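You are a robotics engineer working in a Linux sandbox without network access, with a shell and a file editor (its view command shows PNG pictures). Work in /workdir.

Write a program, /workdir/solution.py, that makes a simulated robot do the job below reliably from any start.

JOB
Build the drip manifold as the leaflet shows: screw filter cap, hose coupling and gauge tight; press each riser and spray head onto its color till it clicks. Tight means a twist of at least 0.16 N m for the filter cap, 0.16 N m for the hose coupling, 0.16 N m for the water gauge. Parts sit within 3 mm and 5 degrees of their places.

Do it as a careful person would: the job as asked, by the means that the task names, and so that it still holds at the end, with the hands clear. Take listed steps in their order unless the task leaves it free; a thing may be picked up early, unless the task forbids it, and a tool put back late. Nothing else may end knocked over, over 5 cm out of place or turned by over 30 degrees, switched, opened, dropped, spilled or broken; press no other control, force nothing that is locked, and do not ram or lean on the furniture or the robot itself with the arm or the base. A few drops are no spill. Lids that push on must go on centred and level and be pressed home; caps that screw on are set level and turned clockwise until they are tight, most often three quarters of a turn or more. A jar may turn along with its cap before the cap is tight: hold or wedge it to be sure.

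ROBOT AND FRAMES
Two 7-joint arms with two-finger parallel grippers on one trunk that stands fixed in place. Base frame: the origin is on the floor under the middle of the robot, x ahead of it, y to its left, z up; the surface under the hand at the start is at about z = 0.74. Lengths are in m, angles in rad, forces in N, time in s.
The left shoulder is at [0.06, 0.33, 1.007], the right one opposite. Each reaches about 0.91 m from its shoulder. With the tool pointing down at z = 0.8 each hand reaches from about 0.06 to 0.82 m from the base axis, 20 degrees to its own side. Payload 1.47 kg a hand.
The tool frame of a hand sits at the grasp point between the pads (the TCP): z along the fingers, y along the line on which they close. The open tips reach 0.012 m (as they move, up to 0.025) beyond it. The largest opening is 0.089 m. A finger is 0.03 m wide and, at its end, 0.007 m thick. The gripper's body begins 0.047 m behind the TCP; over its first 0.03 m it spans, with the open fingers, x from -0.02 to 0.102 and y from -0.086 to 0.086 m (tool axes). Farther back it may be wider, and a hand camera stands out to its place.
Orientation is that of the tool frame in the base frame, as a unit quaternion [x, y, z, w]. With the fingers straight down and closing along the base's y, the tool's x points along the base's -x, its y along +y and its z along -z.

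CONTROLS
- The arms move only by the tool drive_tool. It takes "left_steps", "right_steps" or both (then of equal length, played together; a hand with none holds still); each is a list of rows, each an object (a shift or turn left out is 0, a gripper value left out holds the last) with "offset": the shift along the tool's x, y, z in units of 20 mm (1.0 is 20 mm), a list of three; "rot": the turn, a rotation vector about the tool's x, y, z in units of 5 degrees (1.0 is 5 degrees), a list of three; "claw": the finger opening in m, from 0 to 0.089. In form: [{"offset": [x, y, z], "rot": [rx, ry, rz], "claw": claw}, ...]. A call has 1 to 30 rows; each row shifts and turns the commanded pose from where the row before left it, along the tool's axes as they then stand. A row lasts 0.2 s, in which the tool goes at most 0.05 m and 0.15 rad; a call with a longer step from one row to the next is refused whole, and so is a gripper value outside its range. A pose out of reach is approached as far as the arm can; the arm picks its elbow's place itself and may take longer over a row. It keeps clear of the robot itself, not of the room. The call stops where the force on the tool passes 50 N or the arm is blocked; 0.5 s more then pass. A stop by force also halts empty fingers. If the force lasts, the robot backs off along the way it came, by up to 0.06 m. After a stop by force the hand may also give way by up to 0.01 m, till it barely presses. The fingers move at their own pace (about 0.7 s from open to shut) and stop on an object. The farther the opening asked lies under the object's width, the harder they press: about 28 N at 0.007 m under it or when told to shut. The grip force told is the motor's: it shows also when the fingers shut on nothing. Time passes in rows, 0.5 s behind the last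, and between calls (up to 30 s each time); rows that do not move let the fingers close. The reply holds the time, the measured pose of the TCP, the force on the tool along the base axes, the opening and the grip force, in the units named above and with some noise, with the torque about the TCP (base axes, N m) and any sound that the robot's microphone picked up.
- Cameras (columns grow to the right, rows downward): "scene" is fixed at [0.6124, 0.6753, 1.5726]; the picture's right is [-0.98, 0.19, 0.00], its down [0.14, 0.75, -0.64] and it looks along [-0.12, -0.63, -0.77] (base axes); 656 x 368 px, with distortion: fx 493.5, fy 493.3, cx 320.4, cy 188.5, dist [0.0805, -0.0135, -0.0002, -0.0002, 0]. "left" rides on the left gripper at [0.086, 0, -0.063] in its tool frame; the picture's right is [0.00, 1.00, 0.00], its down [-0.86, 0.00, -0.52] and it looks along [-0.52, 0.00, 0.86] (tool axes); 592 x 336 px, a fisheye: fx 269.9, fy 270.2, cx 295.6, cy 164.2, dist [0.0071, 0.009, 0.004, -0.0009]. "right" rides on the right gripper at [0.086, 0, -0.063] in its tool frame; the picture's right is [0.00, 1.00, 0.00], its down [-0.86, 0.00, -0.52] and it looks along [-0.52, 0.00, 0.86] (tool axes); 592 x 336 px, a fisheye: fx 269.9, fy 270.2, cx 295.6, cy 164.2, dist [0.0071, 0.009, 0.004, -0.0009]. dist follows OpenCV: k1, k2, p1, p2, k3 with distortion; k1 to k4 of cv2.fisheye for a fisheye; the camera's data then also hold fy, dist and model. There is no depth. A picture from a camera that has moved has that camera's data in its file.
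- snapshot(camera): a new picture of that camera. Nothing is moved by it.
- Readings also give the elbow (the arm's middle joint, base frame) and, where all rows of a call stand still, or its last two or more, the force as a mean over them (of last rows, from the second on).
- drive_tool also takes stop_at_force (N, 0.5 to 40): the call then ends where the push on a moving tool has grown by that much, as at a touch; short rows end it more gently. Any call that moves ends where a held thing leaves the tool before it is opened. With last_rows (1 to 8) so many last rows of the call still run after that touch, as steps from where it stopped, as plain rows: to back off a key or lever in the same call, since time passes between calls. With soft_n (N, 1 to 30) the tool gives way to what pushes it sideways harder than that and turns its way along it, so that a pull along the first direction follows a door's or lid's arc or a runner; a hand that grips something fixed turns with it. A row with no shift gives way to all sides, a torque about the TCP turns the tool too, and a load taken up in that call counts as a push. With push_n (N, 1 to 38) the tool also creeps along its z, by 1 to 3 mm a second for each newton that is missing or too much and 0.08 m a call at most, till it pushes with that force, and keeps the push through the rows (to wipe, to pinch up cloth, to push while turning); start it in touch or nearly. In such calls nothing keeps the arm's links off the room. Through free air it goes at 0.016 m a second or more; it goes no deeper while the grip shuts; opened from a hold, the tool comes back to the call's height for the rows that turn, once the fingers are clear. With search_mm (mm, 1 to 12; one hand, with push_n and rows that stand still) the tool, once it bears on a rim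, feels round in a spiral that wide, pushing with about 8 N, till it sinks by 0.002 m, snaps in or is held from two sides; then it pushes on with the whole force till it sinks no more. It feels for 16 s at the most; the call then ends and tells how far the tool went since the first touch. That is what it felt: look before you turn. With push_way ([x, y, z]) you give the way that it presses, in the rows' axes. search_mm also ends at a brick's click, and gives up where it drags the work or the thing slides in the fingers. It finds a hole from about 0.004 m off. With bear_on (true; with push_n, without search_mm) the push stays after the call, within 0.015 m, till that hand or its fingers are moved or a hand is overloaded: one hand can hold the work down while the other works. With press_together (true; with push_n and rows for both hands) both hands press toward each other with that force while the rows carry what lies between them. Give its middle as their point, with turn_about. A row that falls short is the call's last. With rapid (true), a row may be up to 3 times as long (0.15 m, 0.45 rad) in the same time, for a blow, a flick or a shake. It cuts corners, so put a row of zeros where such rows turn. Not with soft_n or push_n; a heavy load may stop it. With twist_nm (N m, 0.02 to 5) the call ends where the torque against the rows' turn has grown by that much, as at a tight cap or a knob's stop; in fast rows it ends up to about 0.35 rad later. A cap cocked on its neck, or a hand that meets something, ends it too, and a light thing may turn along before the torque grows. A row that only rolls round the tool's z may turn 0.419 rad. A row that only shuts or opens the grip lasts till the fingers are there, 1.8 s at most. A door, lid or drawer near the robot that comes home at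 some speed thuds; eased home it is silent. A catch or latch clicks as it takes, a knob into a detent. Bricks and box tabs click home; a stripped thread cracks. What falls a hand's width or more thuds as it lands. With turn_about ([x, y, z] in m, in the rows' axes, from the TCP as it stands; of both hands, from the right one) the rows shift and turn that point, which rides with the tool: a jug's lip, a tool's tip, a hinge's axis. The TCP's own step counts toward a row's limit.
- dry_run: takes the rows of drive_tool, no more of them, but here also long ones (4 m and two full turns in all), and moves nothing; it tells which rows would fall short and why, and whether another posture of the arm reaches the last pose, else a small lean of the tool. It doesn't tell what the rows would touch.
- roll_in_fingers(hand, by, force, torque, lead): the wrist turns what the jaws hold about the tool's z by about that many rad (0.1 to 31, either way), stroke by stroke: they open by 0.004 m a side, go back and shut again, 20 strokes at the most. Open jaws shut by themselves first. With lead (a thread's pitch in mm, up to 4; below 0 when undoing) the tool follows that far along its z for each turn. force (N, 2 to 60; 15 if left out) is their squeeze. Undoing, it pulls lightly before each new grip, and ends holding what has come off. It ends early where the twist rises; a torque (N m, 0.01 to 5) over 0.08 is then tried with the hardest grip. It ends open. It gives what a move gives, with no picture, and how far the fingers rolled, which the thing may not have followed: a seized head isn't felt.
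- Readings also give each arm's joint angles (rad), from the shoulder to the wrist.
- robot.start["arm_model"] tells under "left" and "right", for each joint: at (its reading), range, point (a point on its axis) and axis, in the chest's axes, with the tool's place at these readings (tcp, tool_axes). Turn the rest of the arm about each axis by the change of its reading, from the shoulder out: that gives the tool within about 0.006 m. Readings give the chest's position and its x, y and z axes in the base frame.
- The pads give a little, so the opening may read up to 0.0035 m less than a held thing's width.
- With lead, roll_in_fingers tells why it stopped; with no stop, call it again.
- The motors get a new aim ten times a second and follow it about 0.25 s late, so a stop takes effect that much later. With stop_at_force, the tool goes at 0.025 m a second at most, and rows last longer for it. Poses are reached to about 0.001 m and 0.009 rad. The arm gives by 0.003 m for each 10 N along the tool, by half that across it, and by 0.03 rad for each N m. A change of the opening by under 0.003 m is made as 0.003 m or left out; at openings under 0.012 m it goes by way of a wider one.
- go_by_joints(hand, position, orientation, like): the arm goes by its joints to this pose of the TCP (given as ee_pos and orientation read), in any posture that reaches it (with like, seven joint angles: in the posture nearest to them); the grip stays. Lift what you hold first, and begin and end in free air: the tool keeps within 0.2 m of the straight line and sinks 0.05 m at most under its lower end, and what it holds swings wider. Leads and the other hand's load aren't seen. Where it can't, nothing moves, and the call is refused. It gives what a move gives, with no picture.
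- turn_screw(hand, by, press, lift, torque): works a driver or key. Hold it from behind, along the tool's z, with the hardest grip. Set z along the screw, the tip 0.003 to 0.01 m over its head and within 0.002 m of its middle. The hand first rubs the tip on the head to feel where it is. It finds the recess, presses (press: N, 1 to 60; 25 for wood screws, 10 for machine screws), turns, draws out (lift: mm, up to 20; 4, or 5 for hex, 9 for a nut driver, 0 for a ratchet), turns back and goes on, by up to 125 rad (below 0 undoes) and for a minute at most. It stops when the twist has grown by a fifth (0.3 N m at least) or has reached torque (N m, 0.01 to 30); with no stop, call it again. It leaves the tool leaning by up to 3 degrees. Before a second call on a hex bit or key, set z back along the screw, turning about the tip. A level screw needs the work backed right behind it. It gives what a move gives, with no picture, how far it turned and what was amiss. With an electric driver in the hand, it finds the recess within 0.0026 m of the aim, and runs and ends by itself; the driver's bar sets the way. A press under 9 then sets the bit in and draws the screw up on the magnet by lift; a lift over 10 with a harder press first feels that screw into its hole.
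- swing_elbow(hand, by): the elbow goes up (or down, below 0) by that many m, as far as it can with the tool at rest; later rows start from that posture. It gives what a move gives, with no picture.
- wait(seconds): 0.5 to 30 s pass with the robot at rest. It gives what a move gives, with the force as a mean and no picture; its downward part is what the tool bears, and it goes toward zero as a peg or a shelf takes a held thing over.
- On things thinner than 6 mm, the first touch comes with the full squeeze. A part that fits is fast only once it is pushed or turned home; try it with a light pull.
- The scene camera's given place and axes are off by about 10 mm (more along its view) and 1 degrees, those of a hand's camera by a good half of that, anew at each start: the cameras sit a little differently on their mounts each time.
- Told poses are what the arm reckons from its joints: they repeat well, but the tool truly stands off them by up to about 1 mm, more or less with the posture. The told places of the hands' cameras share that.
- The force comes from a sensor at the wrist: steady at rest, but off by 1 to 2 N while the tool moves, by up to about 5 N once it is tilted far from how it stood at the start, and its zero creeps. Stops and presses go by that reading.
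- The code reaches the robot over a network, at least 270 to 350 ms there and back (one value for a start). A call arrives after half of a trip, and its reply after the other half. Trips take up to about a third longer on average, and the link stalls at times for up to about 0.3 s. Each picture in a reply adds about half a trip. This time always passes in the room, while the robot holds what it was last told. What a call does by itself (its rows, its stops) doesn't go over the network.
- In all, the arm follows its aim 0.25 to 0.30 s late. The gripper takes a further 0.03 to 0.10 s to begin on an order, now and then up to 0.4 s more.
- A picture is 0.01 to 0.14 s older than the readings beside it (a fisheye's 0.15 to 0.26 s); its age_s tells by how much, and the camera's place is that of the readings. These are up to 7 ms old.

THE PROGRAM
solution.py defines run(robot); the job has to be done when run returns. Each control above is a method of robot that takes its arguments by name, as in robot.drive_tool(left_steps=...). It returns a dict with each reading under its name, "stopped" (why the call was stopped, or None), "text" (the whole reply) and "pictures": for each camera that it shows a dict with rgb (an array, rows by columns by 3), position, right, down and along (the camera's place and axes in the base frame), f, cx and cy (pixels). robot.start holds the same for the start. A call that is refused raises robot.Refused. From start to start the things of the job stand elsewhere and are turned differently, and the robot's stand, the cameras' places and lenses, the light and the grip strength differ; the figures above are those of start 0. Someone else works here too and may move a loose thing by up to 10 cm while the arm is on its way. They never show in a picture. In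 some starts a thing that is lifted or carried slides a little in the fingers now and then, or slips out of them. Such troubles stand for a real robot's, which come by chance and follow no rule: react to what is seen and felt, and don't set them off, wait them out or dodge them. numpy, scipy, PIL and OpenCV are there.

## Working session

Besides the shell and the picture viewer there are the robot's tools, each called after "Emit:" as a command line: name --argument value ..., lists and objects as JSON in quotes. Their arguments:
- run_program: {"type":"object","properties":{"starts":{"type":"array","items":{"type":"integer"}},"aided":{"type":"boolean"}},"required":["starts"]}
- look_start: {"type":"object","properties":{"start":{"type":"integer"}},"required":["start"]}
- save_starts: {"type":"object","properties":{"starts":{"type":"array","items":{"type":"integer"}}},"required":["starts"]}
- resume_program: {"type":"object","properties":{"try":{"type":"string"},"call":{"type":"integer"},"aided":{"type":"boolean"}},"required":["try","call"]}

Start 0 reads:
time: 0.0
left_ee_pos: [0.4354, 0.1568, 1.0239]
left_orientation: [0.0, 1.0, 0.0, 0.0]
left_wrist_force: [0.0, 0.0, 0.0]
left_torque: [0.0, 0.0, 0.0]
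left_width: 0.0887
left_grasp_force: 0.0
left_joint angles: [0.867, -0.236, -0.393, 2.105, -0.094, 1.258, -2.628]
left_elbow: [0.0621, 0.3591, 1.3029]
right_ee_pos: [0.4234, -0.1869, 1.0455]
right_orientation: [0.0, 1.0, 0.0, 0.0]
right_wrist_force: [0.0, 0.0, 0.0]
right_torque: [0.0, 0.0, 0.0]
right_width: 0.0887
right_grasp_force: 0.1
right_joint angles: [1.148, -0.391, -0.648, 2.115, -0.239, 1.349, -2.55]
right_elbow: [0.0589, -0.4101, 1.294]
chest position: [-0.0001, -0.0001, 1.0069]
chest axes: [[1.0, -0.0002, 0.0], [0.0002, 1.0, 0.0], [0.0, 0.0, 1.0]]
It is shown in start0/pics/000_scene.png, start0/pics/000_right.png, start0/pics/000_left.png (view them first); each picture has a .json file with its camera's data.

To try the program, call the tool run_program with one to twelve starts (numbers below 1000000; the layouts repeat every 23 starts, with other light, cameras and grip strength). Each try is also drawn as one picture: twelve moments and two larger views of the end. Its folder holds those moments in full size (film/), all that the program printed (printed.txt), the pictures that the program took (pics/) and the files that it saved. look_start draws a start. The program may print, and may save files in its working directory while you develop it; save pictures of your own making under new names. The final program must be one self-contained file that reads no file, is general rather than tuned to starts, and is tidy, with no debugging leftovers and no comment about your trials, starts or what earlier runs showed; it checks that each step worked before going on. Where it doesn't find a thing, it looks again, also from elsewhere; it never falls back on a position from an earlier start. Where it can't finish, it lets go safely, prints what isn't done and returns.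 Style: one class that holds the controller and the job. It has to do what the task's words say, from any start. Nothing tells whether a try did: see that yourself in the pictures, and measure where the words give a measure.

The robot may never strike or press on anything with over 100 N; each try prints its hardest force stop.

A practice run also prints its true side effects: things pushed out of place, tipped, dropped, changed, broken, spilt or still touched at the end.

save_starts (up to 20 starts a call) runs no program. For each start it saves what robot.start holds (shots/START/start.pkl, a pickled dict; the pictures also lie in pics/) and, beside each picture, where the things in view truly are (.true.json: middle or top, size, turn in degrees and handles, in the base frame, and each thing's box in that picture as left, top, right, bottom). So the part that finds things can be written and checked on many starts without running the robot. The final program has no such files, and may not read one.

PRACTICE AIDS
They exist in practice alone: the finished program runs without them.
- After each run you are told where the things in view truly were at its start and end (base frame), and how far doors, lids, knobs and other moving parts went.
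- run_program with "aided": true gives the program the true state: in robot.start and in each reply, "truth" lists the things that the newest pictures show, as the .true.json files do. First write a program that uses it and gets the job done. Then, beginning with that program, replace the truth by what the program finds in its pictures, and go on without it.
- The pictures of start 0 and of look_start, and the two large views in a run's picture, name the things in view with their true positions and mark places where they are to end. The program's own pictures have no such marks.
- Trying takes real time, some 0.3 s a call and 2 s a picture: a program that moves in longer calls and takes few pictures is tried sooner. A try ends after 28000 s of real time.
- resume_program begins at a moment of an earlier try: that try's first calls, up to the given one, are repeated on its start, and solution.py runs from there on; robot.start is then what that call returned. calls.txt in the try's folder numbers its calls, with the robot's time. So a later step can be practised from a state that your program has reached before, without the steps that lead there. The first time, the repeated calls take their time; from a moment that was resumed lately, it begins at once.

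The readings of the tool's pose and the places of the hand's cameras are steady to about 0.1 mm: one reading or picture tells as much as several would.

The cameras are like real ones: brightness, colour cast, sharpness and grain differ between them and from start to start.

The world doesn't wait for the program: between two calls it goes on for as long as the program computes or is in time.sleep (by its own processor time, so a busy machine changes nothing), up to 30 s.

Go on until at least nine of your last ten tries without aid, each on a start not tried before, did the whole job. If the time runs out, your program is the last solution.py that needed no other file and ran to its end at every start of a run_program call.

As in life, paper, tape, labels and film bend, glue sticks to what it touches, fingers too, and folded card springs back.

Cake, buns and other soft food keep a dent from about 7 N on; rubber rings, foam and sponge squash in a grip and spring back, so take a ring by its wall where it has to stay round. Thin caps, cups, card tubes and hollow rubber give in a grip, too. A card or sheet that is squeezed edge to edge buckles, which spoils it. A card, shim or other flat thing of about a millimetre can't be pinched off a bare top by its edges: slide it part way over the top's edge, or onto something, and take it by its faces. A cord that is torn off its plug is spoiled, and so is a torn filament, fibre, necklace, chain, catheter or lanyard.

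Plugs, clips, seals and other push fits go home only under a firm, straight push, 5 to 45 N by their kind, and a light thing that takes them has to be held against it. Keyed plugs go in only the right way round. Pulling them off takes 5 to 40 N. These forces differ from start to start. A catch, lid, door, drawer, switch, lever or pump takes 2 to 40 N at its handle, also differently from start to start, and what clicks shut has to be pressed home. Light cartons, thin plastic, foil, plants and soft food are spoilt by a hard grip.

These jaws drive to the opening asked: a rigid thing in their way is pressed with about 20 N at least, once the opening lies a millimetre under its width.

```bash
cd /workdir; ls -laR . | head -50; cat start0/pics/*.json; nproc; free -g; python3 -c "import cv2, scipy, numpy, sys; print(cv2.__version__, scipy.__version__, numpy.__version__, sys.version)"
```

```text
.:
total 16
drwxr-xr-x  4 agent agent 4096 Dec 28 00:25 .
drwxr-xr-x 22 root  root  4096 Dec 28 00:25 ..
drwxr-xr-x  2 agent agent 4096 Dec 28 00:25 pics
drwxr-xr-x  3 agent agent 4096 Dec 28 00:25 start0

./pics:
total 8
drwxr-xr-x 2 agent agent 4096 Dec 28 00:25 .
drwxr-xr-x 4 agent agent 4096 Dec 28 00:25 ..

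./start0:
total 12
drwxr-xr-x 3 agent agent 4096 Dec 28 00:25 .
drwxr-xr-x 4 agent agent 4096 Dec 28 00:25 ..
drwxr-xr-x 2 agent agent 4096 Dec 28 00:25 pics

./start0/pics:
total 1088
drwxr-xr-x 2 agent agent   4096 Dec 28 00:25 .
drwxr-xr-x 3 agent agent   4096 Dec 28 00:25 ..
-rw-r--r-- 1 agent agent    267 Jan  1  1970 000_left.json
-rw-r--r-- 1 agent agent 327298 Jan  1  1970 000_left.png
-rw-r--r-- 1 agent agent    265 Jan  1  1970 000_right.json
-rw-r--r-- 1 agent agent 342498 Jan  1  1970 000_right.png
-rw-r--r-- 1 agent agent    278 Jan  1  1970 000_scene.json
-rw-r--r-- 1 agent agent 420529 Jan  1  1970 000_scene.png
{"position": [0.3491, 0.1563, 1.0866], "right": [-0.001, 1.0, 0.0007], "down": [0.8567, 0.0005, 0.5157], "along": [0.5157, 0.001, -0.8567], "f": 269.9, "cx": 295.6, "cy": 164.2, "fy": 270.2, "dist": [0.0071, 0.009, 0.004, -0.0009], "model": "fisheye", "age_s": 0.175}{"position": [0.3372, -0.1877, 1.108], "right": [-0.0018, 1.0, -0.001], "down": [0.8563, 0.002, 0.5165], "along": [0.5165, 0.0, -0.8563], "f": 269.9, "cx": 295.6, "cy": 164.2, "fy": 270.2, "dist": [0.0071, 0.009, 0.004, -0.0009], "model": "fisheye", "age_s": 0.222}{"position": [0.6124, 0.6753, 1.5726], "right": [-0.9826, 0.1857, 0.0], "down": [0.1425, 0.7538, -0.6415], "along": [-0.1192, -0.6304, -0.7671], "f": 493.5, "cx": 320.4, "cy": 188.5, "fy": 493.3, "dist": [0.0805, -0.0135, -0.0002, -0.0002, 0], "model": "radial", "age_s": 0.069}2
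               total        used        free      shared  buff/cache   available
Mem:               3           0           3           0           0           3
Swap:              0           0           0
4.12.0 1.16.1 2.3.5 3.13.15 (main, Aug  5 2026, 12:25:43) [GCC 15.3.0]
```

View /workdir/start0/pics/000_scene.png

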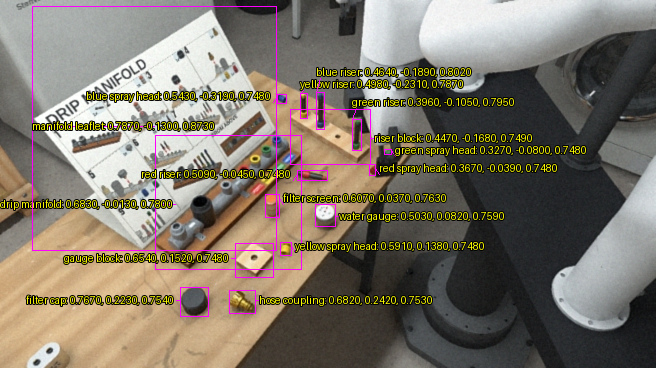

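View /workdir/start0/pics/000_right.png

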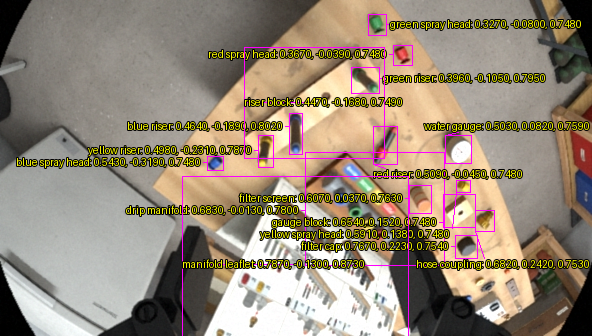

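View /workdir/start0/pics/000_left.png

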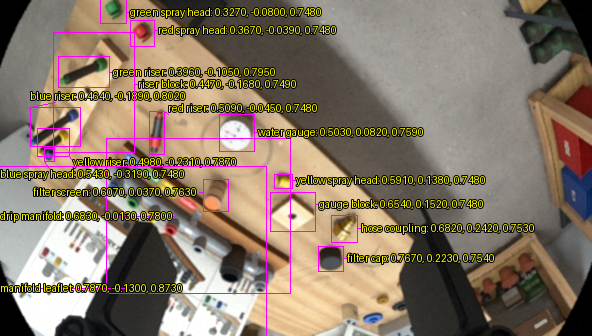

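Emit:
save_starts --starts '[0,1,2,3,4,5,6,7,8,9,10,11,12,13,14,15,16,17,18,19]'

```text
shots/0: start.pkl, pics/000_scene.true.json, pics/000_right.true.json, pics/000_left.true.json
shots/1: start.pkl, pics/000_scene.true.json, pics/000_right.true.json, pics/000_left.true.json
shots/2: start.pkl, pics/000_scene.true.json, pics/000_right.true.json, pics/000_left.true.json
shots/3: start.pkl, pics/000_scene.true.json, pics/000_right.true.json, pics/000_left.true.json
shots/4: start.pkl, pics/000_scene.true.json, pics/000_right.true.json, pics/000_left.true.json
shots/5: start.pkl, pics/000_scene.true.json, pics/000_right.true.json, pics/000_left.true.json
shots/6: start.pkl, pics/000_scene.true.json, pics/000_right.true.json, pics/000_left.true.json
shots/7: start.pkl, pics/000_scene.true.json, pics/000_right.true.json, pics/000_left.true.json
shots/8: start.pkl, pics/000_scene.true.json, pics/000_right.true.json, pics/000_left.true.json
shots/9: start.pkl, pics/000_scene.true.json, pics/000_right.true.json, pics/000_left.true.json
shots/10: start.pkl, pics/000_scene.true.json, pics/000_right.true.json, pics/000_left.true.json
shots/11: start.pkl, pics/000_scene.true.json, pics/000_right.true.json, pics/000_left.true.json
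shots/12: start.pkl, pics/000_scene.true.json, pics/000_right.true.json, pics/000_left.true.json
shots/13: start.pkl, pics/000_scene.true.json, pics/000_right.true.json, pics/000_left.true.json
shots/14: start.pkl, pics/000_scene.true.json, pics/000_right.true.json, pics/000_left.true.json
shots/15: start.pkl, pics/000_scene.true.json, pics/000_right.true.json, pics/000_left.true.json
shots/16: start.pkl, pics/000_scene.true.json, pics/000_right.true.json, pics/000_left.true.json
shots/17: start.pkl, pics/000_scene.true.json, pics/000_right.true.json, pics/000_left.true.json
shots/18: start.pkl, pics/000_scene.true.json, pics/000_right.true.json, pics/000_left.true.json
shots/19: start.pkl, pics/000_scene.true.json, pics/000_right.true.json, pics/000_left.true.json
```

```bash
cd /workdir; ls shots shots/0 shots/0/pics pics; cat shots/0/pics/*scene*.true.json
```

```text
pics:

shots:
0
1
10
11
12
13
14
15
16
17
18
19
2
3
4
5
6
7
8
9

shots/0:
pics
start.pkl

shots/0/pics:
000_left.json
000_left.png
000_left.true.json
000_right.json
000_right.png
000_right.true.json
000_scene.json
000_scene.png
000_scene.true.json
{"time_s": 0.0, "things": [{"name": "drip manifold", "centre": [0.683, -0.013, 0.78], "size": [0.36, 0.09, 0.08], "yaw": -135.0, "tilt": 0, "foot_top_z": [0.74, 0.82], "box": [155, 135, 301, 269]}, {"name": "filter screen", "centre": [0.607, 0.037, 0.763], "size": [0.026, 0.026, 0.046], "yaw": 178.0, "tilt": 0, "foot_top_z": [0.74, 0.786], "box": [265, 194, 279, 217]}, {"name": "filter cap", "centre": [0.767, 0.223, 0.754], "size": [0.044, 0.044, 0.028], "yaw": -107.0, "tilt": 0, "foot_top_z": [0.74, 0.768], "box": [180, 287, 208, 316]}, {"name": "hose coupling", "centre": [0.682, 0.242, 0.753], "size": [0.03, 0.03, 0.04], "yaw": 143.0, "tilt": 104, "foot_top_z":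 [0.734, 0.773], "box": [229, 290, 255, 313]}, {"name": "water gauge", "centre": [0.503, 0.082, 0.759], "size": [0.042, 0.042, 0.038], "yaw": 14.0, "tilt": 0, "foot_top_z": [0.74, 0.778], "box": [315, 204, 335, 226]}, {"name": "red riser", "centre": [0.509, -0.045, 0.748], "size": [0.018, 0.018, 0.066], "yaw": -133.0, "tilt": 95, "foot_top_z": [0.735, 0.761], "box": [297, 170, 327, 180]}, {"name": "red spray head", "centre": [0.367, -0.039, 0.748], "size": [0.017, 0.017, 0.021], "yaw": 33.0, "tilt": 90, "foot_top_z": [0.74, 0.757], "box": [369, 164, 375, 175]}, {"name": "yellow riser", "centre": [0.498, -0.231, 0.787], "size": [0.018, 0.018, 0.081], "yaw": -141.0, "tilt": 0, "foot_top_z": [0.747, 0.828], "box": [300, 93, 307, 118]}, {"name": "yellow spray head", "centre": [0.591, 0.138, 0.748], "size": [0.017, 0.017, 0.021], "yaw": -113.0, "tilt": 90, "foot_top_z": [0.74, 0.757], "box": [280, 242, 291, 255]}, {"name": "green riser", "centre": [0.396, -0.105, 0.795], "size": [0.018, 0.018, 0.096], "yaw": -141.0, "tilt": 0, "foot_top_z": [0.747, 0.843], "box": [352, 119, 361, 150]}, {"name": "green spray head", "centre": [0.327, -0.08, 0.748], "size": [0.017, 0.017, 0.021], "yaw": 26.0, "tilt": 90, "foot_top_z": [0.74, 0.757], "box": [384, 149, 391, 154]}, {"name": "blue riser", "centre": [0.464, -0.189, 0.802], "size": [0.018, 0.018, 0.111], "yaw": -141.0, "tilt": 0, "foot_top_z": [0.747, 0.858], "box": [316, 92, 324, 129]}, {"name": "blue spray head", "centre": [0.543, -0.319, 0.748], "size": [0.017, 0.017, 0.021], "yaw": -50.0, "tilt": 90, "foot_top_z": [0.74, 0.757], "box": [277, 94, 286, 103]}, {"name": "riser block", "centre": [0.447, -0.168, 0.749], "size": [0.048, 0.21, 0.019], "yaw": -141.0, "tilt": 0, "foot_top_z": [0.74, 0.759], "box": [290, 109, 370, 164]}, {"name":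 "gauge block", "centre": [0.654, 0.152, 0.748], "size": [0.05, 0.05, 0.017], "yaw": -135.0, "tilt": 0, "foot_top_z": [0.74, 0.757], "box": [235, 243, 273, 277]}, {"name": "manifold leaflet", "centre": [0.787, -0.13, 0.873], "size": [0.42, 0.193, 0.265], "yaw": -135.0, "tilt": 0, "foot_top_z": [0.74, 1.005], "box": [32, 6, 276, 250]}]}
```

```bash
cd /workdir; cat > tool_mont.py <<'E'
import cv2, numpy as np, sys
def mont(files, cols, out, scale=1):
    ims=[cv2.imread(f) if isinstance(f,str) else f for f in files]
    h=max(i.shape[0] for i in ims); w=max(i.shape[1] for i in ims)
    rows=(len(ims)+cols-1)//cols
    M=np.zeros((rows*h,cols*w,3),np.uint8)
    for k,i in enumerate(ims):
        M[k//cols*h:k//cols*h+i.shape[0],k%cols*w:k%cols*w+i.shape[1]]=i
    if scale!=1: M=cv2.resize(M,None,fx=scale,fy=scale,interpolation=cv2.INTER_CUBIC)
    cv2.imwrite(out,M)
E
mkdir -p v; python3 -c "
from tool_mont import *
mont(['shots/0/pics/000_scene.png'],1,'v/a.png',2.6)
mont(['shots/%d/pics/000_scene.png'%i for i in range(1,10)],3,'v/b.png')
import pickle
s=pickle.load(open('shots/0/start.pkl','rb'))
for k,v in s.items():
    if k!='pictures': print(k,v)
"
```

```text
stopped None
text time: 0.0
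left_ee_pos: [0.4354, 0.1568, 1.0239]
left_orientation: [0.0, 1.0, 0.0, 0.0]
left_wrist_force: [0.0, 0.0, 0.0]
left_torque: [0.0, 0.0, 0.0]
left_width: 0.0887
left_grasp_force: 0.0
left_joint angles: [0.867, -0.236, -0.393, 2.105, -0.094, 1.258, -2.628]
left_elbow: [0.0621, 0.3591, 1.3029]
right_ee_pos: [0.4234, -0.1869, 1.0455]
right_orientation: [0.0, 1.0, 0.0, 0.0]
right_wrist_force: [0.0, 0.0, 0.0]
right_torque: [0.0, 0.0, 0.0]
right_width: 0.0887
right_grasp_force: 0.1
right_joint angles: [1.148, -0.391, -0.648, 2.115, -0.239, 1.349, -2.55]
right_elbow: [0.0589, -0.4101, 1.294]
chest position: [-0.0001, -0.0001, 1.0069]
chest axes: [[1.0, -0.0002, 0.0], [0.0002, 1.0, 0.0], [0.0, 0.0, 1.0]]
time 0.0
left_ee_pos [0.4354, 0.1568, 1.0239]
left_orientation [0.0, 1.0, 0.0, 0.0]
left_wrist_force [0.0, 0.0, 0.0]
left_torque [0.0, 0.0, 0.0]
left_width 0.0887
left_grasp_force 0.0
left_joint angles [0.867, -0.236, -0.393, 2.105, -0.094, 1.258, -2.628]
left_elbow [0.0621, 0.3591, 1.3029]
right_ee_pos [0.4234, -0.1869, 1.0455]
right_orientation [0.0, 1.0, 0.0, 0.0]
right_wrist_force [0.0, 0.0, 0.0]
right_torque [0.0, 0.0, 0.0]
right_width 0.0887
right_grasp_force 0.1
right_joint angles [1.148, -0.391, -0.648, 2.115, -0.239, 1.349, -2.55]
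right_elbow [0.0589, -0.4101, 1.294]
chest position [-0.0001, -0.0001, 1.0069]
chest axes [[1.0, -0.0002, 0.0], [0.0002, 1.0, 0.0], [0.0, 0.0, 1.0]]
arm_model {'left': {'at': [0.8676, -0.23649, -0.39305, 2.10487, -0.09477, 1.25803, -2.62777], 'range': [[-3.05433, 3.05433], [-2.02458, 2.05949], [-3.05433, 3.05433], [-0.05236, 3.15905], [-3.05433, 3.05433], [-1.65806, 3.10669], [-3.05433, 3.05433]], 'point': [[0.06, 0.33, 0.0], [0.06, 0.33, 0.0], [0.0156, 0.3823, 0.2848], [0.0614, 0.3594, 0.2962], [0.3695, 0.194, 0.2639], [0.3695, 0.194, 0.2639], [0.4356, 0.1567, 0.1668]], 'axis': [[0.0, 0.0, -1.0], [0.7627, 0.6467, 0.0], [0.1515, -0.1787, -0.9722], [0.4639, 0.8814, -0.0897], [-0.8284, 0.4674, 0.3087], [0.4915, 0.8709, 0.0003], [0.0008, -0.0008, 1.0]], 'slides': [False, False, False, False, False, False, False], 'tcp': [0.4355, 0.1568, 0.017], 'tool_axes': [[-1.0, -0.0001, 0.0008], [-0.0001, 1.0, 0.0008], [-0.0008, 0.0008, -1.0]]}, 'right': {'at': [1.14808, -0.3913, -0.64682, 2.11604, -0.23859, 1.34966, -2.55045], 'range': [[-3.05433, 3.05433], [-2.02458, 2.05949], [-3.05433, 3.05433], [-0.05236, 3.15905], [-3.05433, 3.05433], [-1.65806, 3.10669], [-3.05433, 3.05433]], 'point': [[0.06, -0.33, 0.0], [0.06, -0.33, 0.0], [0.0142, -0.4319, 0.2709], [0.0589, -0.4096, 0.2868], [0.3602, -0.2291, 0.2852], [0.3602, -0.2291, 0.2852], [0.4233, -0.1868, 0.1883]], 'axis': [[0.0, 0.0, 1.0], [-0.912, 0.4102, 0.0], [-0.1564, -0.3478, 0.9244], [-0.4992, 0.8355, 0.2298], [0.8098, 0.5442, -0.2192], [-0.5579, 0.8299, -0.0008], [0.0005, -0.0006, -1.0]], 'slides': [False, False, False, False, False, False, False], 'tcp': [0.4234, -0.1869, 0.0385], 'tool_axes': [[-1.0, -0.0007, -0.0005], [-0.0007, 1.0, -0.0006], [0.0005, -0.0006, -1.0]]}}
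```

View /workdir/v/a.png

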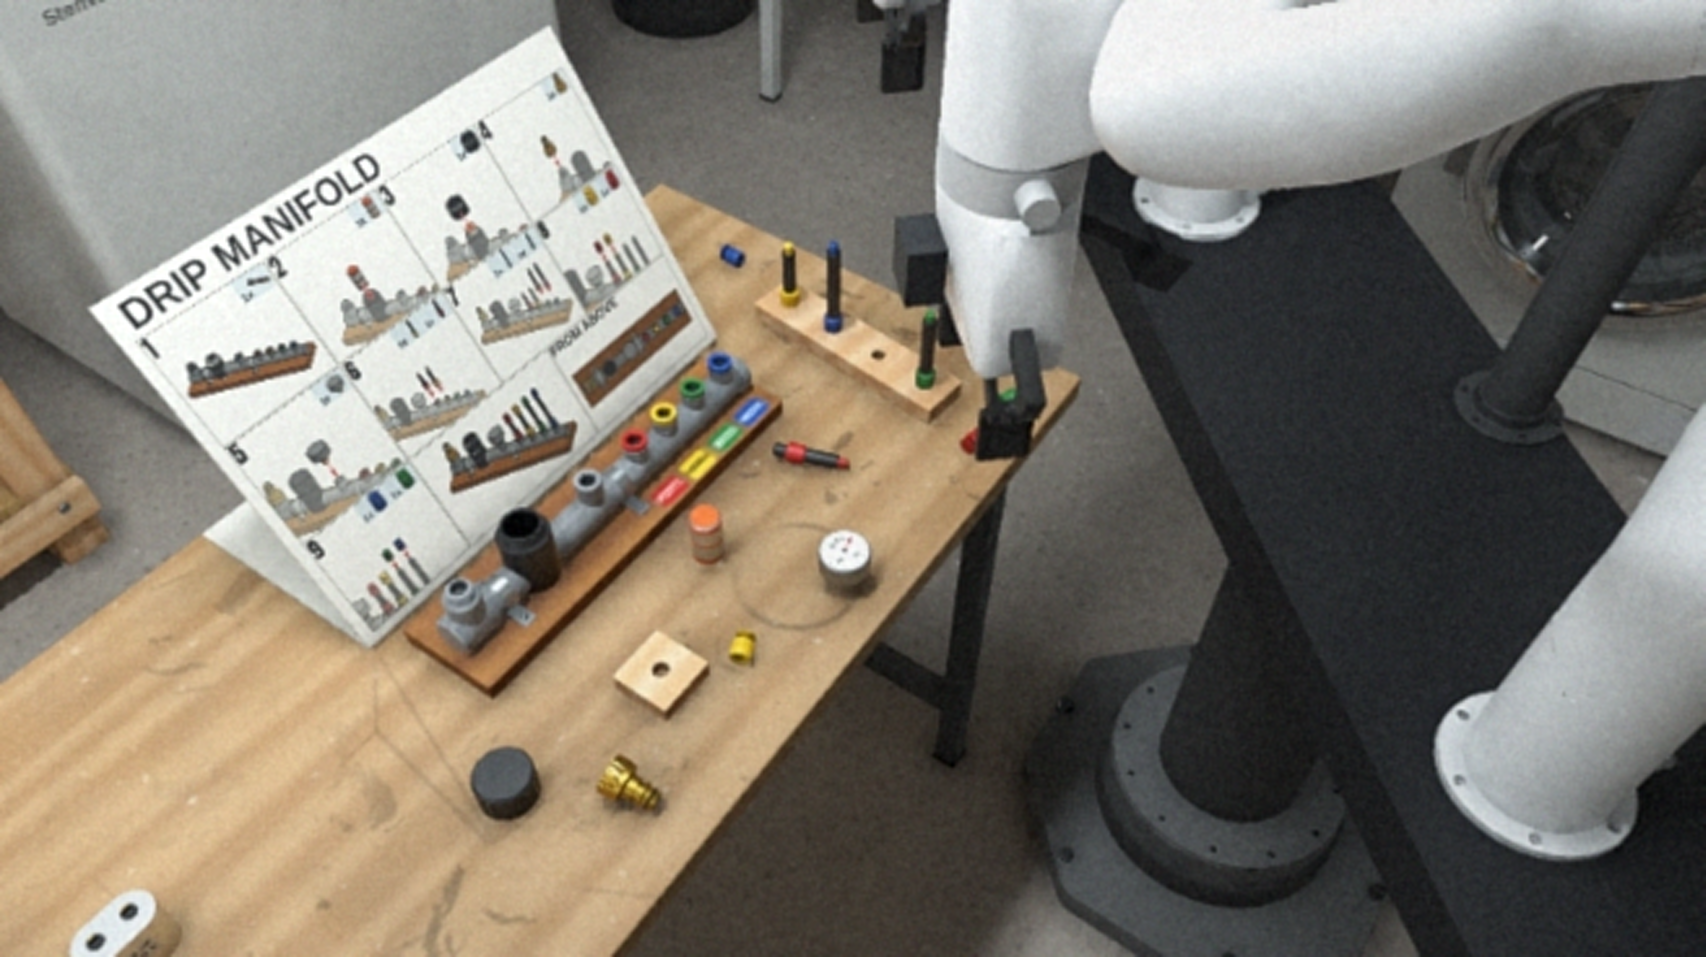

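View /workdir/v/b.png

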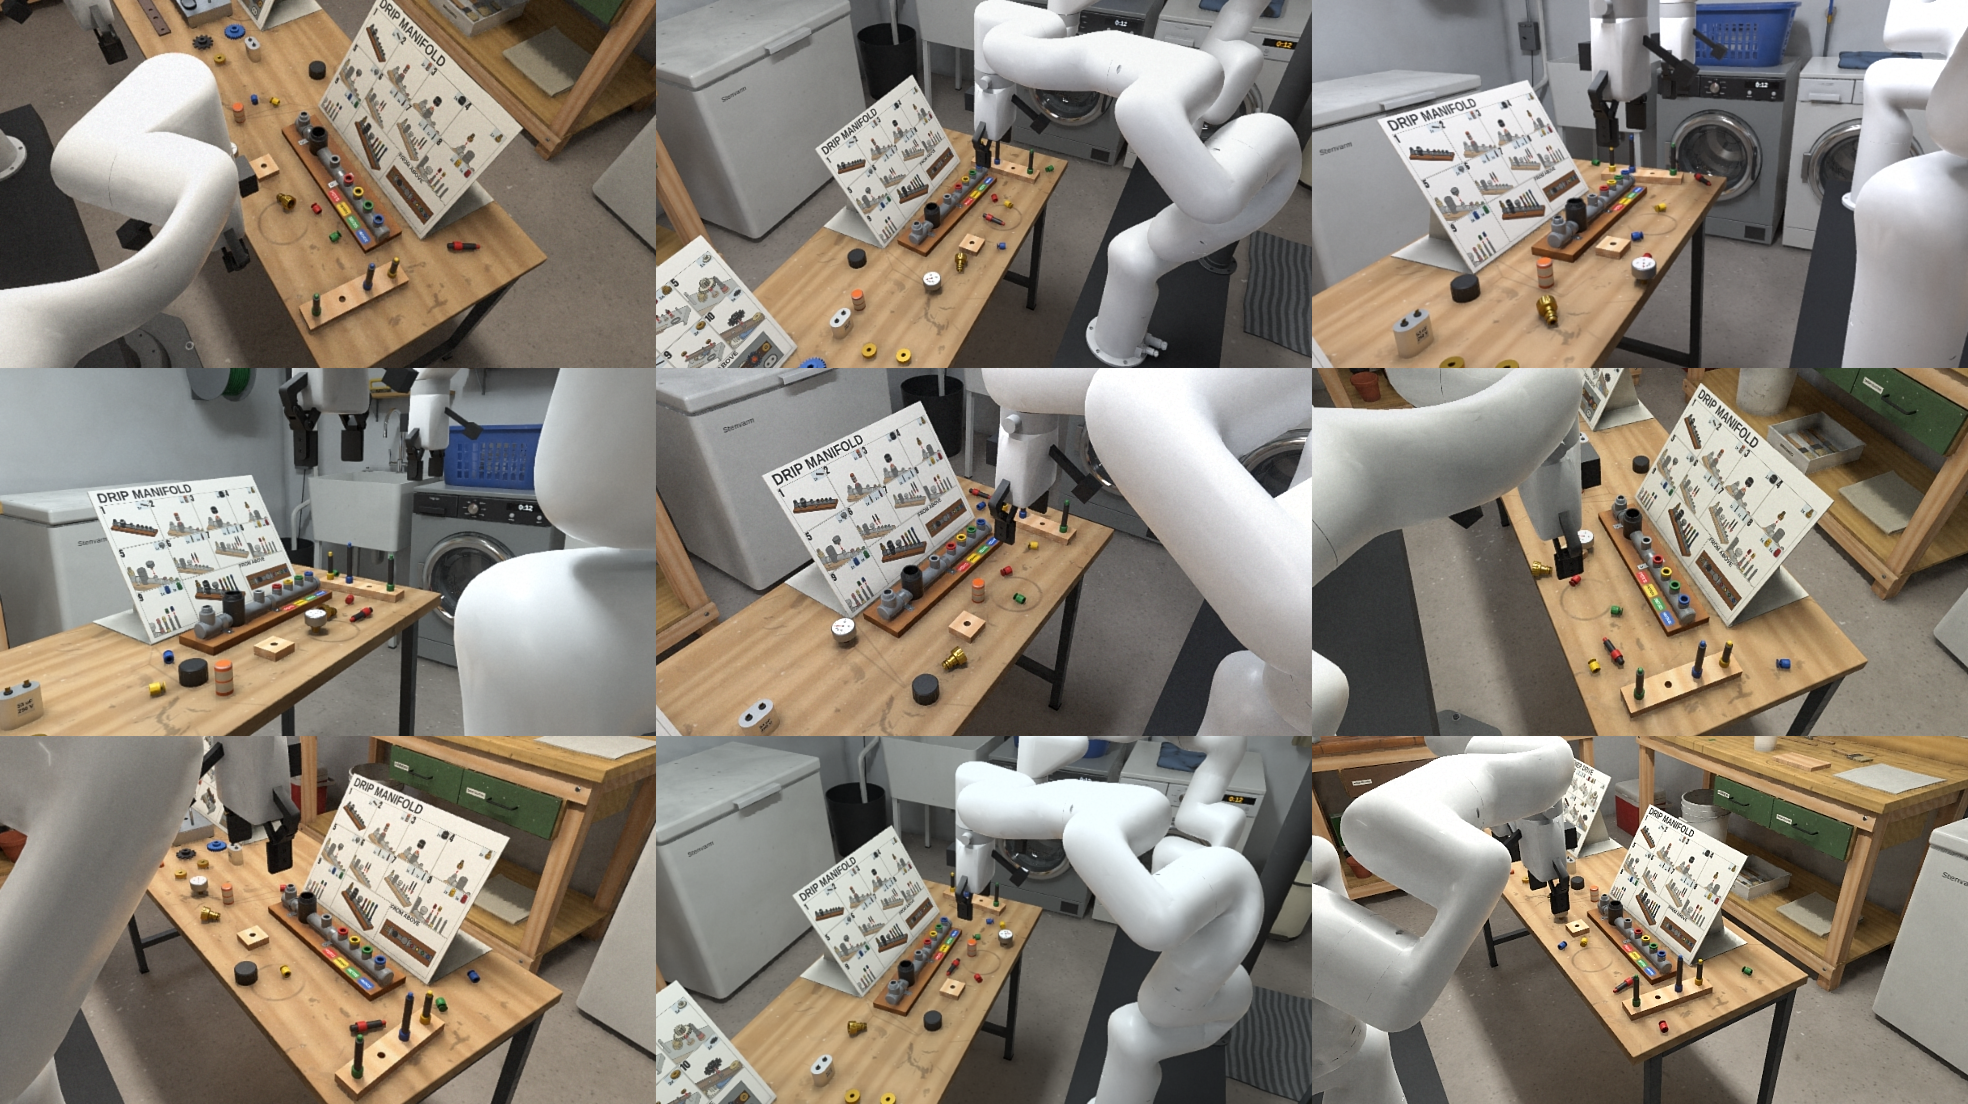

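Emit:
save_starts --starts '[20,21,22,23,24,25]'

```text
shots/20: start.pkl, pics/000_scene.true.json, pics/000_right.true.json, pics/000_left.true.json
shots/21: start.pkl, pics/000_scene.true.json, pics/000_right.true.json, pics/000_left.true.json
shots/22: start.pkl, pics/000_scene.true.json, pics/000_right.true.json, pics/000_left.true.json
shots/23: start.pkl, pics/000_scene.true.json, pics/000_right.true.json, pics/000_left.true.json
shots/24: start.pkl, pics/000_scene.true.json, pics/000_right.true.json, pics/000_left.true.json
shots/25: start.pkl, pics/000_scene.true.json, pics/000_right.true.json, pics/000_left.true.json
```

```bash
cd /workdir; cat > tool_truth.py <<'E'
import json, glob, numpy as np
def truth(s):
    T={}
    for f in sorted(glob.glob(f'shots/{s}/pics/*.true.json')):
        for t in json.load(open(f))['things']: T[t['name']]=t
    return T
E
python3 -c "
from tool_truth import *
import pickle
for s in range(26):
    T=truth(s)
    st=pickle.load(open(f'shots/{s}/start.pkl','rb'))
    m=T['drip manifold']; a=np.radians(m['yaw']); R=np.array([[np.cos(a),np.sin(a)],[-np.sin(a),np.cos(a)]])
    print('==',s,m['centre'],m['yaw'],m['size'], st['left_ee_pos'],st['right_ee_pos'])
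    o=[]
    for n,t in T.items():
        if n=='drip manifold': continue
        p=R@(np.array(t['centre'][:2])-m['centre'][:2])
        o.append('%s (%d,%d,%d) y%d t%d'%(n.replace('spray ','').replace('manifold ',''),p[0]*1000,p[1]*1000,t['centre'][2]*1000,(t['yaw']-m['yaw']+180)%360-180,t['tilt']))
    print('; '.join(o))
"
```

```text
== 0 [0.683, -0.013, 0.78] -135.0 [0.36, 0.09, 0.08] [0.4354, 0.1568, 1.0239] [0.4234, -0.1869, 1.0455]
filter screen (18,-89,763) y-47 t0; filter cap (-226,-107,754) y28 t0; hose coupling (-179,-181,753) y-82 t104; water gauge (60,-194,759) y149 t0; red riser (145,-100,748) y2 t95; red head (241,-205,748) y168 t90; yellow riser (284,23,787) y-6 t0; yellow head (-41,-171,748) y22 t90; green riser (267,-137,795) y-6 t0; green head (299,-204,748) y161 t90; blue riser (279,-30,802) y-6 t0; blue head (315,117,748) y85 t90; riser block (276,-57,749) y-6 t0; gauge block (-96,-137,748) y0 t0; leaflet (9,156,873) y0 t0
== 1 [0.682, -0.085, 0.78] -90.0 [0.36, 0.09, 0.08] [0.3668, 0.1381, 1.0985] [0.3844, -0.2582, 1.0597]
filter screen (-266,-111,763) y170 t0; filter cap (-307,125,754) y-113 t0; hose coupling (-6,-127,753) y-162 t104; water gauge (-170,-180,759) y-62 t0; red riser (264,133,748) y-7 t95; red head (42,-79,748) y-176 t90; yellow riser (247,-29,787) y-3 t0; yellow head (-270,-15,748) y-150 t90; green riser (239,-191,795) y-3 t0; green head (118,-77,748) y95 t90; blue riser (244,-83,802) y-3 t0; blue head (-299,-56,748) y-18 t90; riser block (243,-110,749) y-3 t0; gauge block (-105,-127,748) y0 t0
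== 2 [0.57, 0.119, 0.78] -95.0 [0.36, 0.09, 0.08] [0.3821, 0.2622, 1.0953] [0.3769, -0.1062, 1.0751]
filter screen (-377,-1,763) y11 t0; filter cap (-278,93,754) y132 t0; hose coupling (-161,-133,753) y-153 t104; water gauge (-252,-114,759) y-87 t0; red riser (20,-124,748) y-20 t95; red head (100,-81,748) y42 t90; yellow riser (233,40,787) y4 t0; yellow head (95,-130,748) y-105 t90; green riser (245,-121,795) y4 t0; green head (306,-157,748) y150 t90; blue riser (237,-13,802) y4 t0; blue head (-55,-188,748) y121 t90; riser block (239,-40,749) y4 t0; gauge block (-90,-123,748) y5 t0
== 3 [0.599, -0.044, 0.78] -90.0 [0.36, 0.09, 0.08] [0.4242, 0.1859, 1.0153] [0.4867, -0.2391, 0.9931]
filter screen (-259,-37,763) y150 t0; filter cap (-330,67,754) y-162 t0; hose coupling (-335,-94,753) y-132 t104; water gauge (-193,-189,759) y-24 t0; red riser (292,-151,748) y-61 t95; red head (-132,-168,748) y5 t90; yellow riser (248,82,787) y10 t0; yellow head (90,-111,748) y144 t90; green riser (276,-77,795) y10 t0; green head (321,169,748) y71 t90; blue riser (257,29,802) y10 t0; blue head (-55,-118,748) y-47 t90; riser block (262,1,749) y10 t0; gauge block (-114,-93,748) y0 t0; thumb nut (-456,-108,747) y0 t0
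== 4 [0.679, -0.089, 0.78] -89.0 [0.36, 0.09, 0.08] [0.3789, 0.0993, 1.0869] [0.4622, -0.3574, 1.0263]
filter screen (-251,-147,763) y-163 t0; filter cap (-253,-81,754) y90 t0; hose coupling (77,-104,753) y-12 t104; water gauge (3,-127,759) y57 t0; red riser (111,-162,748) y-120 t95; red head (175,-94,748) y-163 t90; yellow riser (251,8,787) y2 t0; yellow head (-309,-69,748) y-31 t90; green riser (255,-153,795) y2 t0; green head (327,48,748) y74 t90; blue riser (252,-45,802) y2 t0; blue head (-233,2,748) y56 t90; riser block (252,-72,749) y2 t0; gauge block (-111,-122,748) y-1 t0
== 5 [0.639, 0.129, 0.78] -91.0 [0.36, 0.09, 0.08] [0.4198, 0.1942, 1.0106] [0.4337, -0.1628, 1.0593]
filter screen (-9,-104,763) y-177 t0; filter cap (-242,-164,754) y43 t0; hose coupling (-169,-163,753) y160 t104; water gauge (-237,29,759) y-102 t0; red riser (317,117,748) y-15 t95; red head (89,-108,748) y158 t90; yellow riser (275,16,787) y1 t0; yellow head (201,-108,748) y117 t90; green riser (278,-145,795) y1 t0; green head (34,-175,748) y83 t90; blue riser (276,-37,802) y1 t0; blue head (271,82,748) y-5 t90; gauge block (-88,-135,748) y1 t0; riser block (277,-64,749) y1 t0; leaflet (11,160,873) y1 t0
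== 6 [0.632, -0.035, 0.78] -90.0 [0.36, 0.09, 0.08] [0.3826, 0.0827, 1.0603] [0.3976, -0.2374, 1.0919]
filter screen (-291,-51,763) y-17 t0; filter cap (-315,126,754) y-37 t0; hose coupling (-66,-213,753) y67 t104; water gauge (-100,-106,759) y14 t0; red riser (169,-152,748) y-104 t95; red head (-14,-160,748) y-56 t90; yellow riser (278,14,787) y-2 t0; yellow head (186,-194,748) y-179 t90; green riser (274,-147,795) y-2 t0; green head (90,-109,748) y51 t90; blue riser (277,-39,802) y-2 t0; blue head (313,116,748) y-116 t90; gauge block (-87,-142,748) y28 t0; riser block (276,-66,749) y-2 t0
== 7 [0.632, -0.085, 0.78] -90.0 [0.36, 0.09, 0.08] [0.3836, 0.0786, 1.0826] [0.396, -0.2407, 1.0996]
filter screen (-272,-98,763) y-103 t0; filter cap (-9,-196,754) y-20 t0; hose coupling (-229,-163,753) y50 t104; water gauge (-347,-135,759) y-73 t0; red riser (225,-89,748) y4 t95; red head (-240,38,748) y55 t90; yellow riser (282,-13,787) y6 t0; yellow head (24,-129,748) y165 t90; green riser (297,-174,795) y6 t0; green head (263,50,748) y-31 t90; blue riser (287,-66,802) y6 t0; blue head (247,157,748) y157 t90; gauge block (-105,-127,748) y0 t0; riser block (289,-92,749) y6 t0
== 8 [0.621, 0.066, 0.78] -88.0 [0.36, 0.09, 0.08] [0.4341, 0.1612, 1.0606] [0.4274, -0.1778, 1.0473]
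filter screen (100,-106,763) y44 t0; filter cap (-178,-112,754) y-68 t0; hose coupling (-256,40,753) y-47 t104; water gauge (178,-179,759) y69 t0; red riser (22,-81,748) y-118 t95; red head (4,-161,748) y-134 t90; yellow riser (361,59,787) y-10 t0; yellow head (252,-147,748) y-156 t90; green riser (333,-99,795) y-10 t0; green head (170,-95,748) y120 t90; blue riser (352,6,802) y-10 t0; blue head (260,-105,748) y-62 t90; gauge block (-58,-114,748) y-2 t0; riser block (347,-20,749) y-10 t0; thumb nut (-401,-117,747) y-2 t0
== 9 [0.702, -0.006, 0.78] -92.0 [0.36, 0.09, 0.08] [0.4465, 0.122, 1.0247] [0.4135, -0.2068, 1.0737]
filter screen (-250,12,763) y173 t0; filter cap (-356,3,754) y-87 t0; hose coupling (-327,-90,753) y-71 t104; water gauge (-201,-117,759) y73 t0; red riser (154,-102,748) y-10 t95; red head (314,-96,748) y162 t90; yellow riser (246,43,787) y-3 t0; yellow head (-52,-113,748) y-36 t90; green riser (237,-117,795) y-3 t0; green head (255,182,748) y-163 t90; blue riser (243,-10,802) y-3 t0; blue head (-67,-168,748) y119 t90; gauge block (-122,-101,748) y2 t0; riser block (242,-37,749) y-3 t0
== 10 [0.625, 0.081, 0.78] -89.0 [0.36, 0.09, 0.08] [0.434, 0.1606, 1.0184] [0.4194, -0.1958, 1.0571]
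filter screen (-28,-167,763) y52 t0; filter cap (-373,-44,754) y-159 t0; hose coupling (28,-153,753) y164 t104; water gauge (-224,29,759) y110 t0; red riser (287,-23,748) y-25 t95; red head (-23,-97,748) y138 t90; yellow riser (228,22,787) y-1 t0; yellow head (155,-91,748) y35 t90; green riser (225,-139,795) y-1 t0; green head (-226,-131,748) y137 t90; blue riser (227,-31,802) y-1 t0; blue head (94,-92,748) y-167 t90; gauge block (-141,-117,748) y-1 t0; riser block (227,-58,749) y-1 t0; leaflet (-30,174,873) y-1 t0
== 11 [0.67, -0.012, 0.78] -135.0 [0.36, 0.09, 0.08] [0.4266, 0.1788, 1.07] [0.419, -0.1968, 1.0579]
filter screen (-386,-144,763) y-27 t0; filter cap (-28,-119,754) y-117 t0; hose coupling (-247,-74,753) y-7 t104; water gauge (176,-129,759) y18 t0; red riser (287,173,748) y72 t95; red head (272,126,748) y114 t90; yellow riser (277,-12,787) y12 t0; yellow head (84,-143,748) y10 t90; green riser (310,-171,795) y12 t0; green head (214,-70,748) y-56 t90; blue riser (288,-66,802) y12 t0; blue head (-178,-84,748) y-35 t90; riser block (294,-91,749) y12 t0; gauge block (-104,-127,748) y0 t0; leaflet (9,166,873) y1 t0
== 12 [0.629, 0.031, 0.78] -90.0 [0.36, 0.09, 0.08] [0.4445, 0.2354, 1.0479] [0.4327, -0.1639, 0.9977]
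filter screen (-280,-177,763) y-17 t0; filter cap (-346,8,754) y109 t0; hose coupling (-285,-90,753) y-36 t104; water gauge (-27,-215,759) y128 t0; red riser (287,-13,748) y-18 t95; red head (308,-160,748) y99 t90; yellow riser (228,22,787) y0 t0; yellow head (8,-105,748) y24 t90; green riser (228,-140,795) y0 t0; green head (83,-168,748) y146 t90; blue riser (228,-32,802) y0 t0; blue head (-71,-108,748) y138 t90; riser block (228,-59,749) y0 t0; gauge block (-139,-123,748) y0 t0; thumb nut (-482,-138,747) y0 t0
== 13 [0.605, 0.001, 0.78] -90.0 [0.36, 0.09, 0.08] [0.4415, 0.1385, 1.0482] [0.4202, -0.1934, 1.0593]
filter screen (-318,159,763) y-43 t0; filter cap (-217,-144,754) y170 t0; hose coupling (-293,7,753) y162 t104; water gauge (-385,32,759) y-137 t0; red riser (146,-87,748) y-125 t95; red head (-35,-165,748) y-9 t90; yellow riser (261,18,787) y5 t0; yellow head (190,-135,748) y105 t90; green riser (276,-143,795) y5 t0; green head (-9,-123,748) y95 t90; blue riser (266,-36,802) y5 t0; blue head (279,201,748) y-53 t90; gauge block (-119,-99,748) y0 t0; riser block (269,-62,749) y5 t0; leaflet (28,189,873) y0 t0
== 14 [0.632, -0.035, 0.78] -90.0 [0.36, 0.09, 0.08] [0.4438, 0.1305, 1.0086] [0.4028, -0.2281, 1.0994]
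filter screen (-292,-82,763) y158 t0; filter cap (-346,7,754) y-131 t0; hose coupling (38,-89,753) y-96 t104; water gauge (-325,-183,759) y94 t0; red riser (98,-152,748) y-25 t95; red head (136,-102,748) y141 t90; yellow riser (297,25,787) y-5 t0; yellow head (52,-139,748) y99 t90; green riser (281,-136,795) y-5 t0; green head (256,164,748) y37 t90; blue riser (292,-29,802) y-5 t0; blue head (-211,-34,748) y174 t90; gauge block (-105,-127,748) y0 t0; thumb nut (-447,-142,747) y0 t0; riser block (289,-56,749) y-5 t0
== 15 [0.57, 0.145, 0.78] -95.0 [0.36, 0.09, 0.08] [0.4067, 0.3147, 1.0437] [0.4573, -0.0693, 1.0167]
filter screen (-349,-104,763) y-21 t0; filter cap (101,-126,754) y-82 t0; hose coupling (-198,-187,753) y28 t104; water gauge (-310,-183,759) y166 t0; red riser (223,-117,748) y-12 t95; red head (356,-21,748) y59 t90; yellow riser (296,30,787) y4 t0; yellow head (-230,6,748) y97 t90; green riser (308,-130,795) y4 t0; green head (216,-56,748) y-109 t90; blue riser (301,-22,802) y4 t0; blue head (-164,-130,748) y169 t90; riser block (302,-49,749) y4 t0; gauge block (-64,-121,748) y5 t0; thumb nut (-405,-165,747) y5 t0
== 16 [0.705, 0.112, 0.78] -86.0 [0.36, 0.09, 0.08] [0.4062, 0.2218, 1.0676] [0.4343, -0.1592, 1.0427]
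filter screen (-271,99,763) y-139 t0; filter cap (-249,-68,754) y-144 t0; hose coupling (118,-169,753) y-103 t104; water gauge (-171,-106,759) y48 t0; red riser (264,-132,748) y23 t95; red head (24,-111,748) y14 t90; yellow riser (264,105,787) y-4 t0; yellow head (94,-109,748) y-80 t90; green riser (251,-55,795) y-4 t0; green head (-74,-133,748) y89 t90; blue riser (260,51,802) y-4 t0; blue head (-33,-111,748) y154 t90; gauge block (-133,-103,748) y-17 t0; riser block (258,25,749) y-4 t0
== 17 [0.634, 0.024, 0.78] -92.0 [0.36, 0.09, 0.08] [0.3972, 0.2364, 1.0609] [0.43, -0.1707, 1.0007]
filter screen (-262,-210,763) y-42 t0; filter cap (-379,-104,754) y18 t0; hose coupling (-301,-20,753) y-87 t104; water gauge (-245,-116,759) y10 t0; red riser (247,183,748) y41 t95; red head (-59,-99,748) y139 t90; yellow riser (242,-16,787) y-2 t0; yellow head (-129,-221,748) y-24 t90; green riser (237,-177,795) y-2 t0; green head (75,-154,748) y-90 t90; blue riser (241,-70,802) y-2 t0; blue head (7,-81,748) y9 t90; riser block (240,-97,749) y-2 t0; gauge block (-141,-134,748) y2 t0; thumb nut (-483,-160,747) y2 t0
== 18 [0.682, 0.065, 0.78] -90.0 [0.36, 0.09, 0.08] [0.3959, 0.24, 1.0541] [0.4211, -0.1918, 1.0855]
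filter screen (60,-115,763) y-19 t0; filter cap (-310,18,754) y169 t0; hose coupling (-219,-33,753) y-30 t104; water gauge (-182,-144,759) y77 t0; red riser (324,-122,748) y-44 t95; red head (197,-200,748) y-2 t90; yellow riser (254,24,787) y-4 t0; yellow head (-216,-201,748) y-112 t90; green riser (243,-137,795) y-4 t0; green head (93,-169,748) y-174 t90; blue riser (250,-29,802) y-4 t0; blue head (-16,-132,748) y33 t90; gauge block (-105,-127,748) y0 t0; riser block (249,-56,749) y-4 t0; thumb nut (-448,-142,747) y0 t0
== 19 [0.661, -0.112, 0.78] -92.0 [0.36, 0.09, 0.08] [0.3785, 0.1026, 1.0943] [0.4007, -0.3138, 1.0551]
filter screen (-242,-64,763) y66 t0; filter cap (-387,-58,754) y120 t0; hose coupling (-165,-172,753) y-169 t104; water gauge (-384,-164,759) y179 t0; red riser (50,-108,748) y-55 t95; red head (-188,-89,748) y132 t90; yellow riser (235,31,787) y8 t0; yellow head (-253,-12,748) y92 t90; green riser (258,-129,795) y8 t0; green head (320,-56,748) y140 t90; blue riser (242,-22,802) y8 t0; blue head (70,-168,748) y-34 t90; riser block (246,-49,749) y8 t0; gauge block (-128,-110,748) y2 t0
== 20 [0.633, -0.068, 0.78] -91.0 [0.36, 0.09, 0.08] [0.4428, 0.1329, 1.0559] [0.4066, -0.221, 1.0602]
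filter screen (-232,-88,763) y-14 t0; filter cap (-222,-174,754) y131 t0; hose coupling (-348,-19,753) y-75 t104; water gauge (-370,-173,759) y-86 t0; red riser (161,-130,748) y-11 t95; red head (-30,-190,748) y174 t90; yellow riser (228,21,787) y1 t0; yellow head (-42,-148,748) y62 t90; green riser (231,-139,795) y1 t0; green head (256,-203,748) y100 t90; blue riser (229,-31,802) y1 t0; blue head (84,-156,748) y21 t90; gauge block (-135,-130,748) y1 t0; riser block (230,-58,749) y1 t0; thumb nut (-478,-151,747) y1 t0
== 21 [0.587, 0.115, 0.78] -91.0 [0.36, 0.09, 0.08] [0.4116, 0.212, 1.0341] [0.4522, -0.0992, 1.0526]
filter screen (-396,-80,763) y-128 t0; filter cap (-284,121,754) y-176 t0; hose coupling (-129,-206,753) y9 t104; water gauge (-289,-143,759) y-109 t0; red riser (141,-132,748) y-74 t95; red head (325,-128,748) y26 t90; yellow riser (264,12,787) y-1 t0; yellow head (-68,-203,748) y154 t90; green riser (261,-149,795) y-1 t0; green head (-42,-149,748) y33 t90; blue riser (263,-41,802) y-1 t0; blue head (0,-208,748) y15 t90; gauge block (-102,-133,748) y1 t0; riser block (263,-68,749) y-1 t0; leaflet (12,165,873) y1 t0
== 22 [0.607, 0.131, 0.78] -94.0 [0.36, 0.09, 0.08] [0.4831, 0.2281, 0.9922] [0.4319, -0.1651, 1.0126]
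filter screen (-233,56,763) y-169 t0; filter cap (-225,-152,754) y-16 t0; hose coupling (54,-100,753) y-139 t104; water gauge (-295,55,759) y-1 t0; red riser (159,-93,748) y52 t95; red head (32,-169,748) y40 t90; yellow riser (273,99,787) y7 t0; yellow head (-268,-69,748) y178 t90; green riser (293,-61,795) y7 t0; green head (315,-142,748) y61 t90; blue riser (280,45,802) y7 t0; blue head (217,-28,748) y167 t90; gauge block (-81,-107,748) y4 t0; riser block (283,18,749) y7 t0; leaflet (10,180,873) y3 t0
== 23 [0.683, -0.013, 0.78] -135.0 [0.36, 0.09, 0.08] [0.4279, 0.1777, 1.0016] [0.4952, -0.2216, 1.0037]
filter screen (18,-89,763) y-47 t0; filter cap (-226,-107,754) y28 t0; hose coupling (-179,-181,753) y-82 t104; water gauge (60,-194,759) y149 t0; red riser (145,-100,748) y2 t95; red head (241,-205,748) y168 t90; yellow riser (284,23,787) y-6 t0; yellow head (-41,-171,748) y22 t90; green riser (267,-137,795) y-6 t0; green head (299,-204,748) y161 t90; blue riser (279,-30,802) y-6 t0; blue head (315,117,748) y85 t90; riser block (276,-57,749) y-6 t0; gauge block (-96,-137,748) y0 t0; leaflet (9,156,873) y0 t0
== 24 [0.682, -0.085, 0.78] -90.0 [0.36, 0.09, 0.08] [0.4383, 0.15, 1.0091] [0.3925, -0.2446, 1.0873]
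filter screen (-266,-111,763) y170 t0; filter cap (-307,125,754) y-113 t0; hose coupling (-6,-127,753) y-162 t104; water gauge (-170,-180,759) y-62 t0; red riser (264,133,748) y-7 t95; red head (42,-79,748) y-176 t90; yellow riser (247,-29,787) y-3 t0; yellow head (-270,-15,748) y-150 t90; green riser (239,-191,795) y-3 t0; green head (118,-77,748) y95 t90; blue riser (244,-83,802) y-3 t0; blue head (-299,-56,748) y-18 t90; gauge block (-105,-127,748) y0 t0; thumb nut (-468,-72,747) y0 t0
== 25 [0.57, 0.119, 0.78] -95.0 [0.36, 0.09, 0.08] [0.4099, 0.3514, 1.099] [0.3791, -0.0992, 1.0836]
filter screen (-377,-1,763) y11 t0; filter cap (-278,93,754) y132 t0; hose coupling (-161,-133,753) y-153 t104; water gauge (-252,-114,759) y-87 t0; red riser (20,-124,748) y-20 t95; red head (99,-81,748) y42 t90; yellow riser (232,40,787) y4 t0; yellow head (95,-130,748) y-105 t90; green riser (245,-121,795) y4 t0; green head (306,-157,748) y150 t90; blue riser (237,-13,802) y4 t0; blue head (-56,-188,748) y121 t90; riser block (239,-40,749) y4 t0; gauge block (-90,-123,748) y5 t0; thumb nut (-430,-168,747) y5 t0
```

Emit:
look_start --start 7

```text
time: 0.0
left_ee_pos: [0.3836, 0.0786, 1.0826]
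left_orientation: [0.0, 1.0, 0.0, 0.0]
left_wrist_force: [0.0, 0.0, 0.0]
left_torque: [0.0, 0.0, 0.0]
left_width: 0.089
left_grasp_force: 0.0
left_joint angles: [0.695, -0.232, -0.03, 1.953, -0.007, 1.421, -2.475]
left_elbow: [0.0479, 0.3421, 1.304]
right_ee_pos: [0.396, -0.2407, 1.0996]
right_orientation: [0.001, 1.0, 0.0, 0.001]
right_wrist_force: [0.0, 0.0, 0.0]
right_torque: [0.0, 0.0, 0.0]
right_width: 0.089
right_grasp_force: 0.0
right_joint angles: [1.344, -0.677, -0.731, 2.058, -0.435, 1.616, -2.429]
right_elbow: [0.06, -0.487, 1.26]
chest position: [-0.0002, 0.0002, 1.007]
chest axes: [[1.0, 0.0004, 0.0], [-0.0004, 1.0, 0.0], [0.0, 0.0, 1.0]]
pictures: runs/003_start7/pics/000_scene.png, runs/003_start7/pics/000_right.png, runs/003_start7/pics/000_left.png
```

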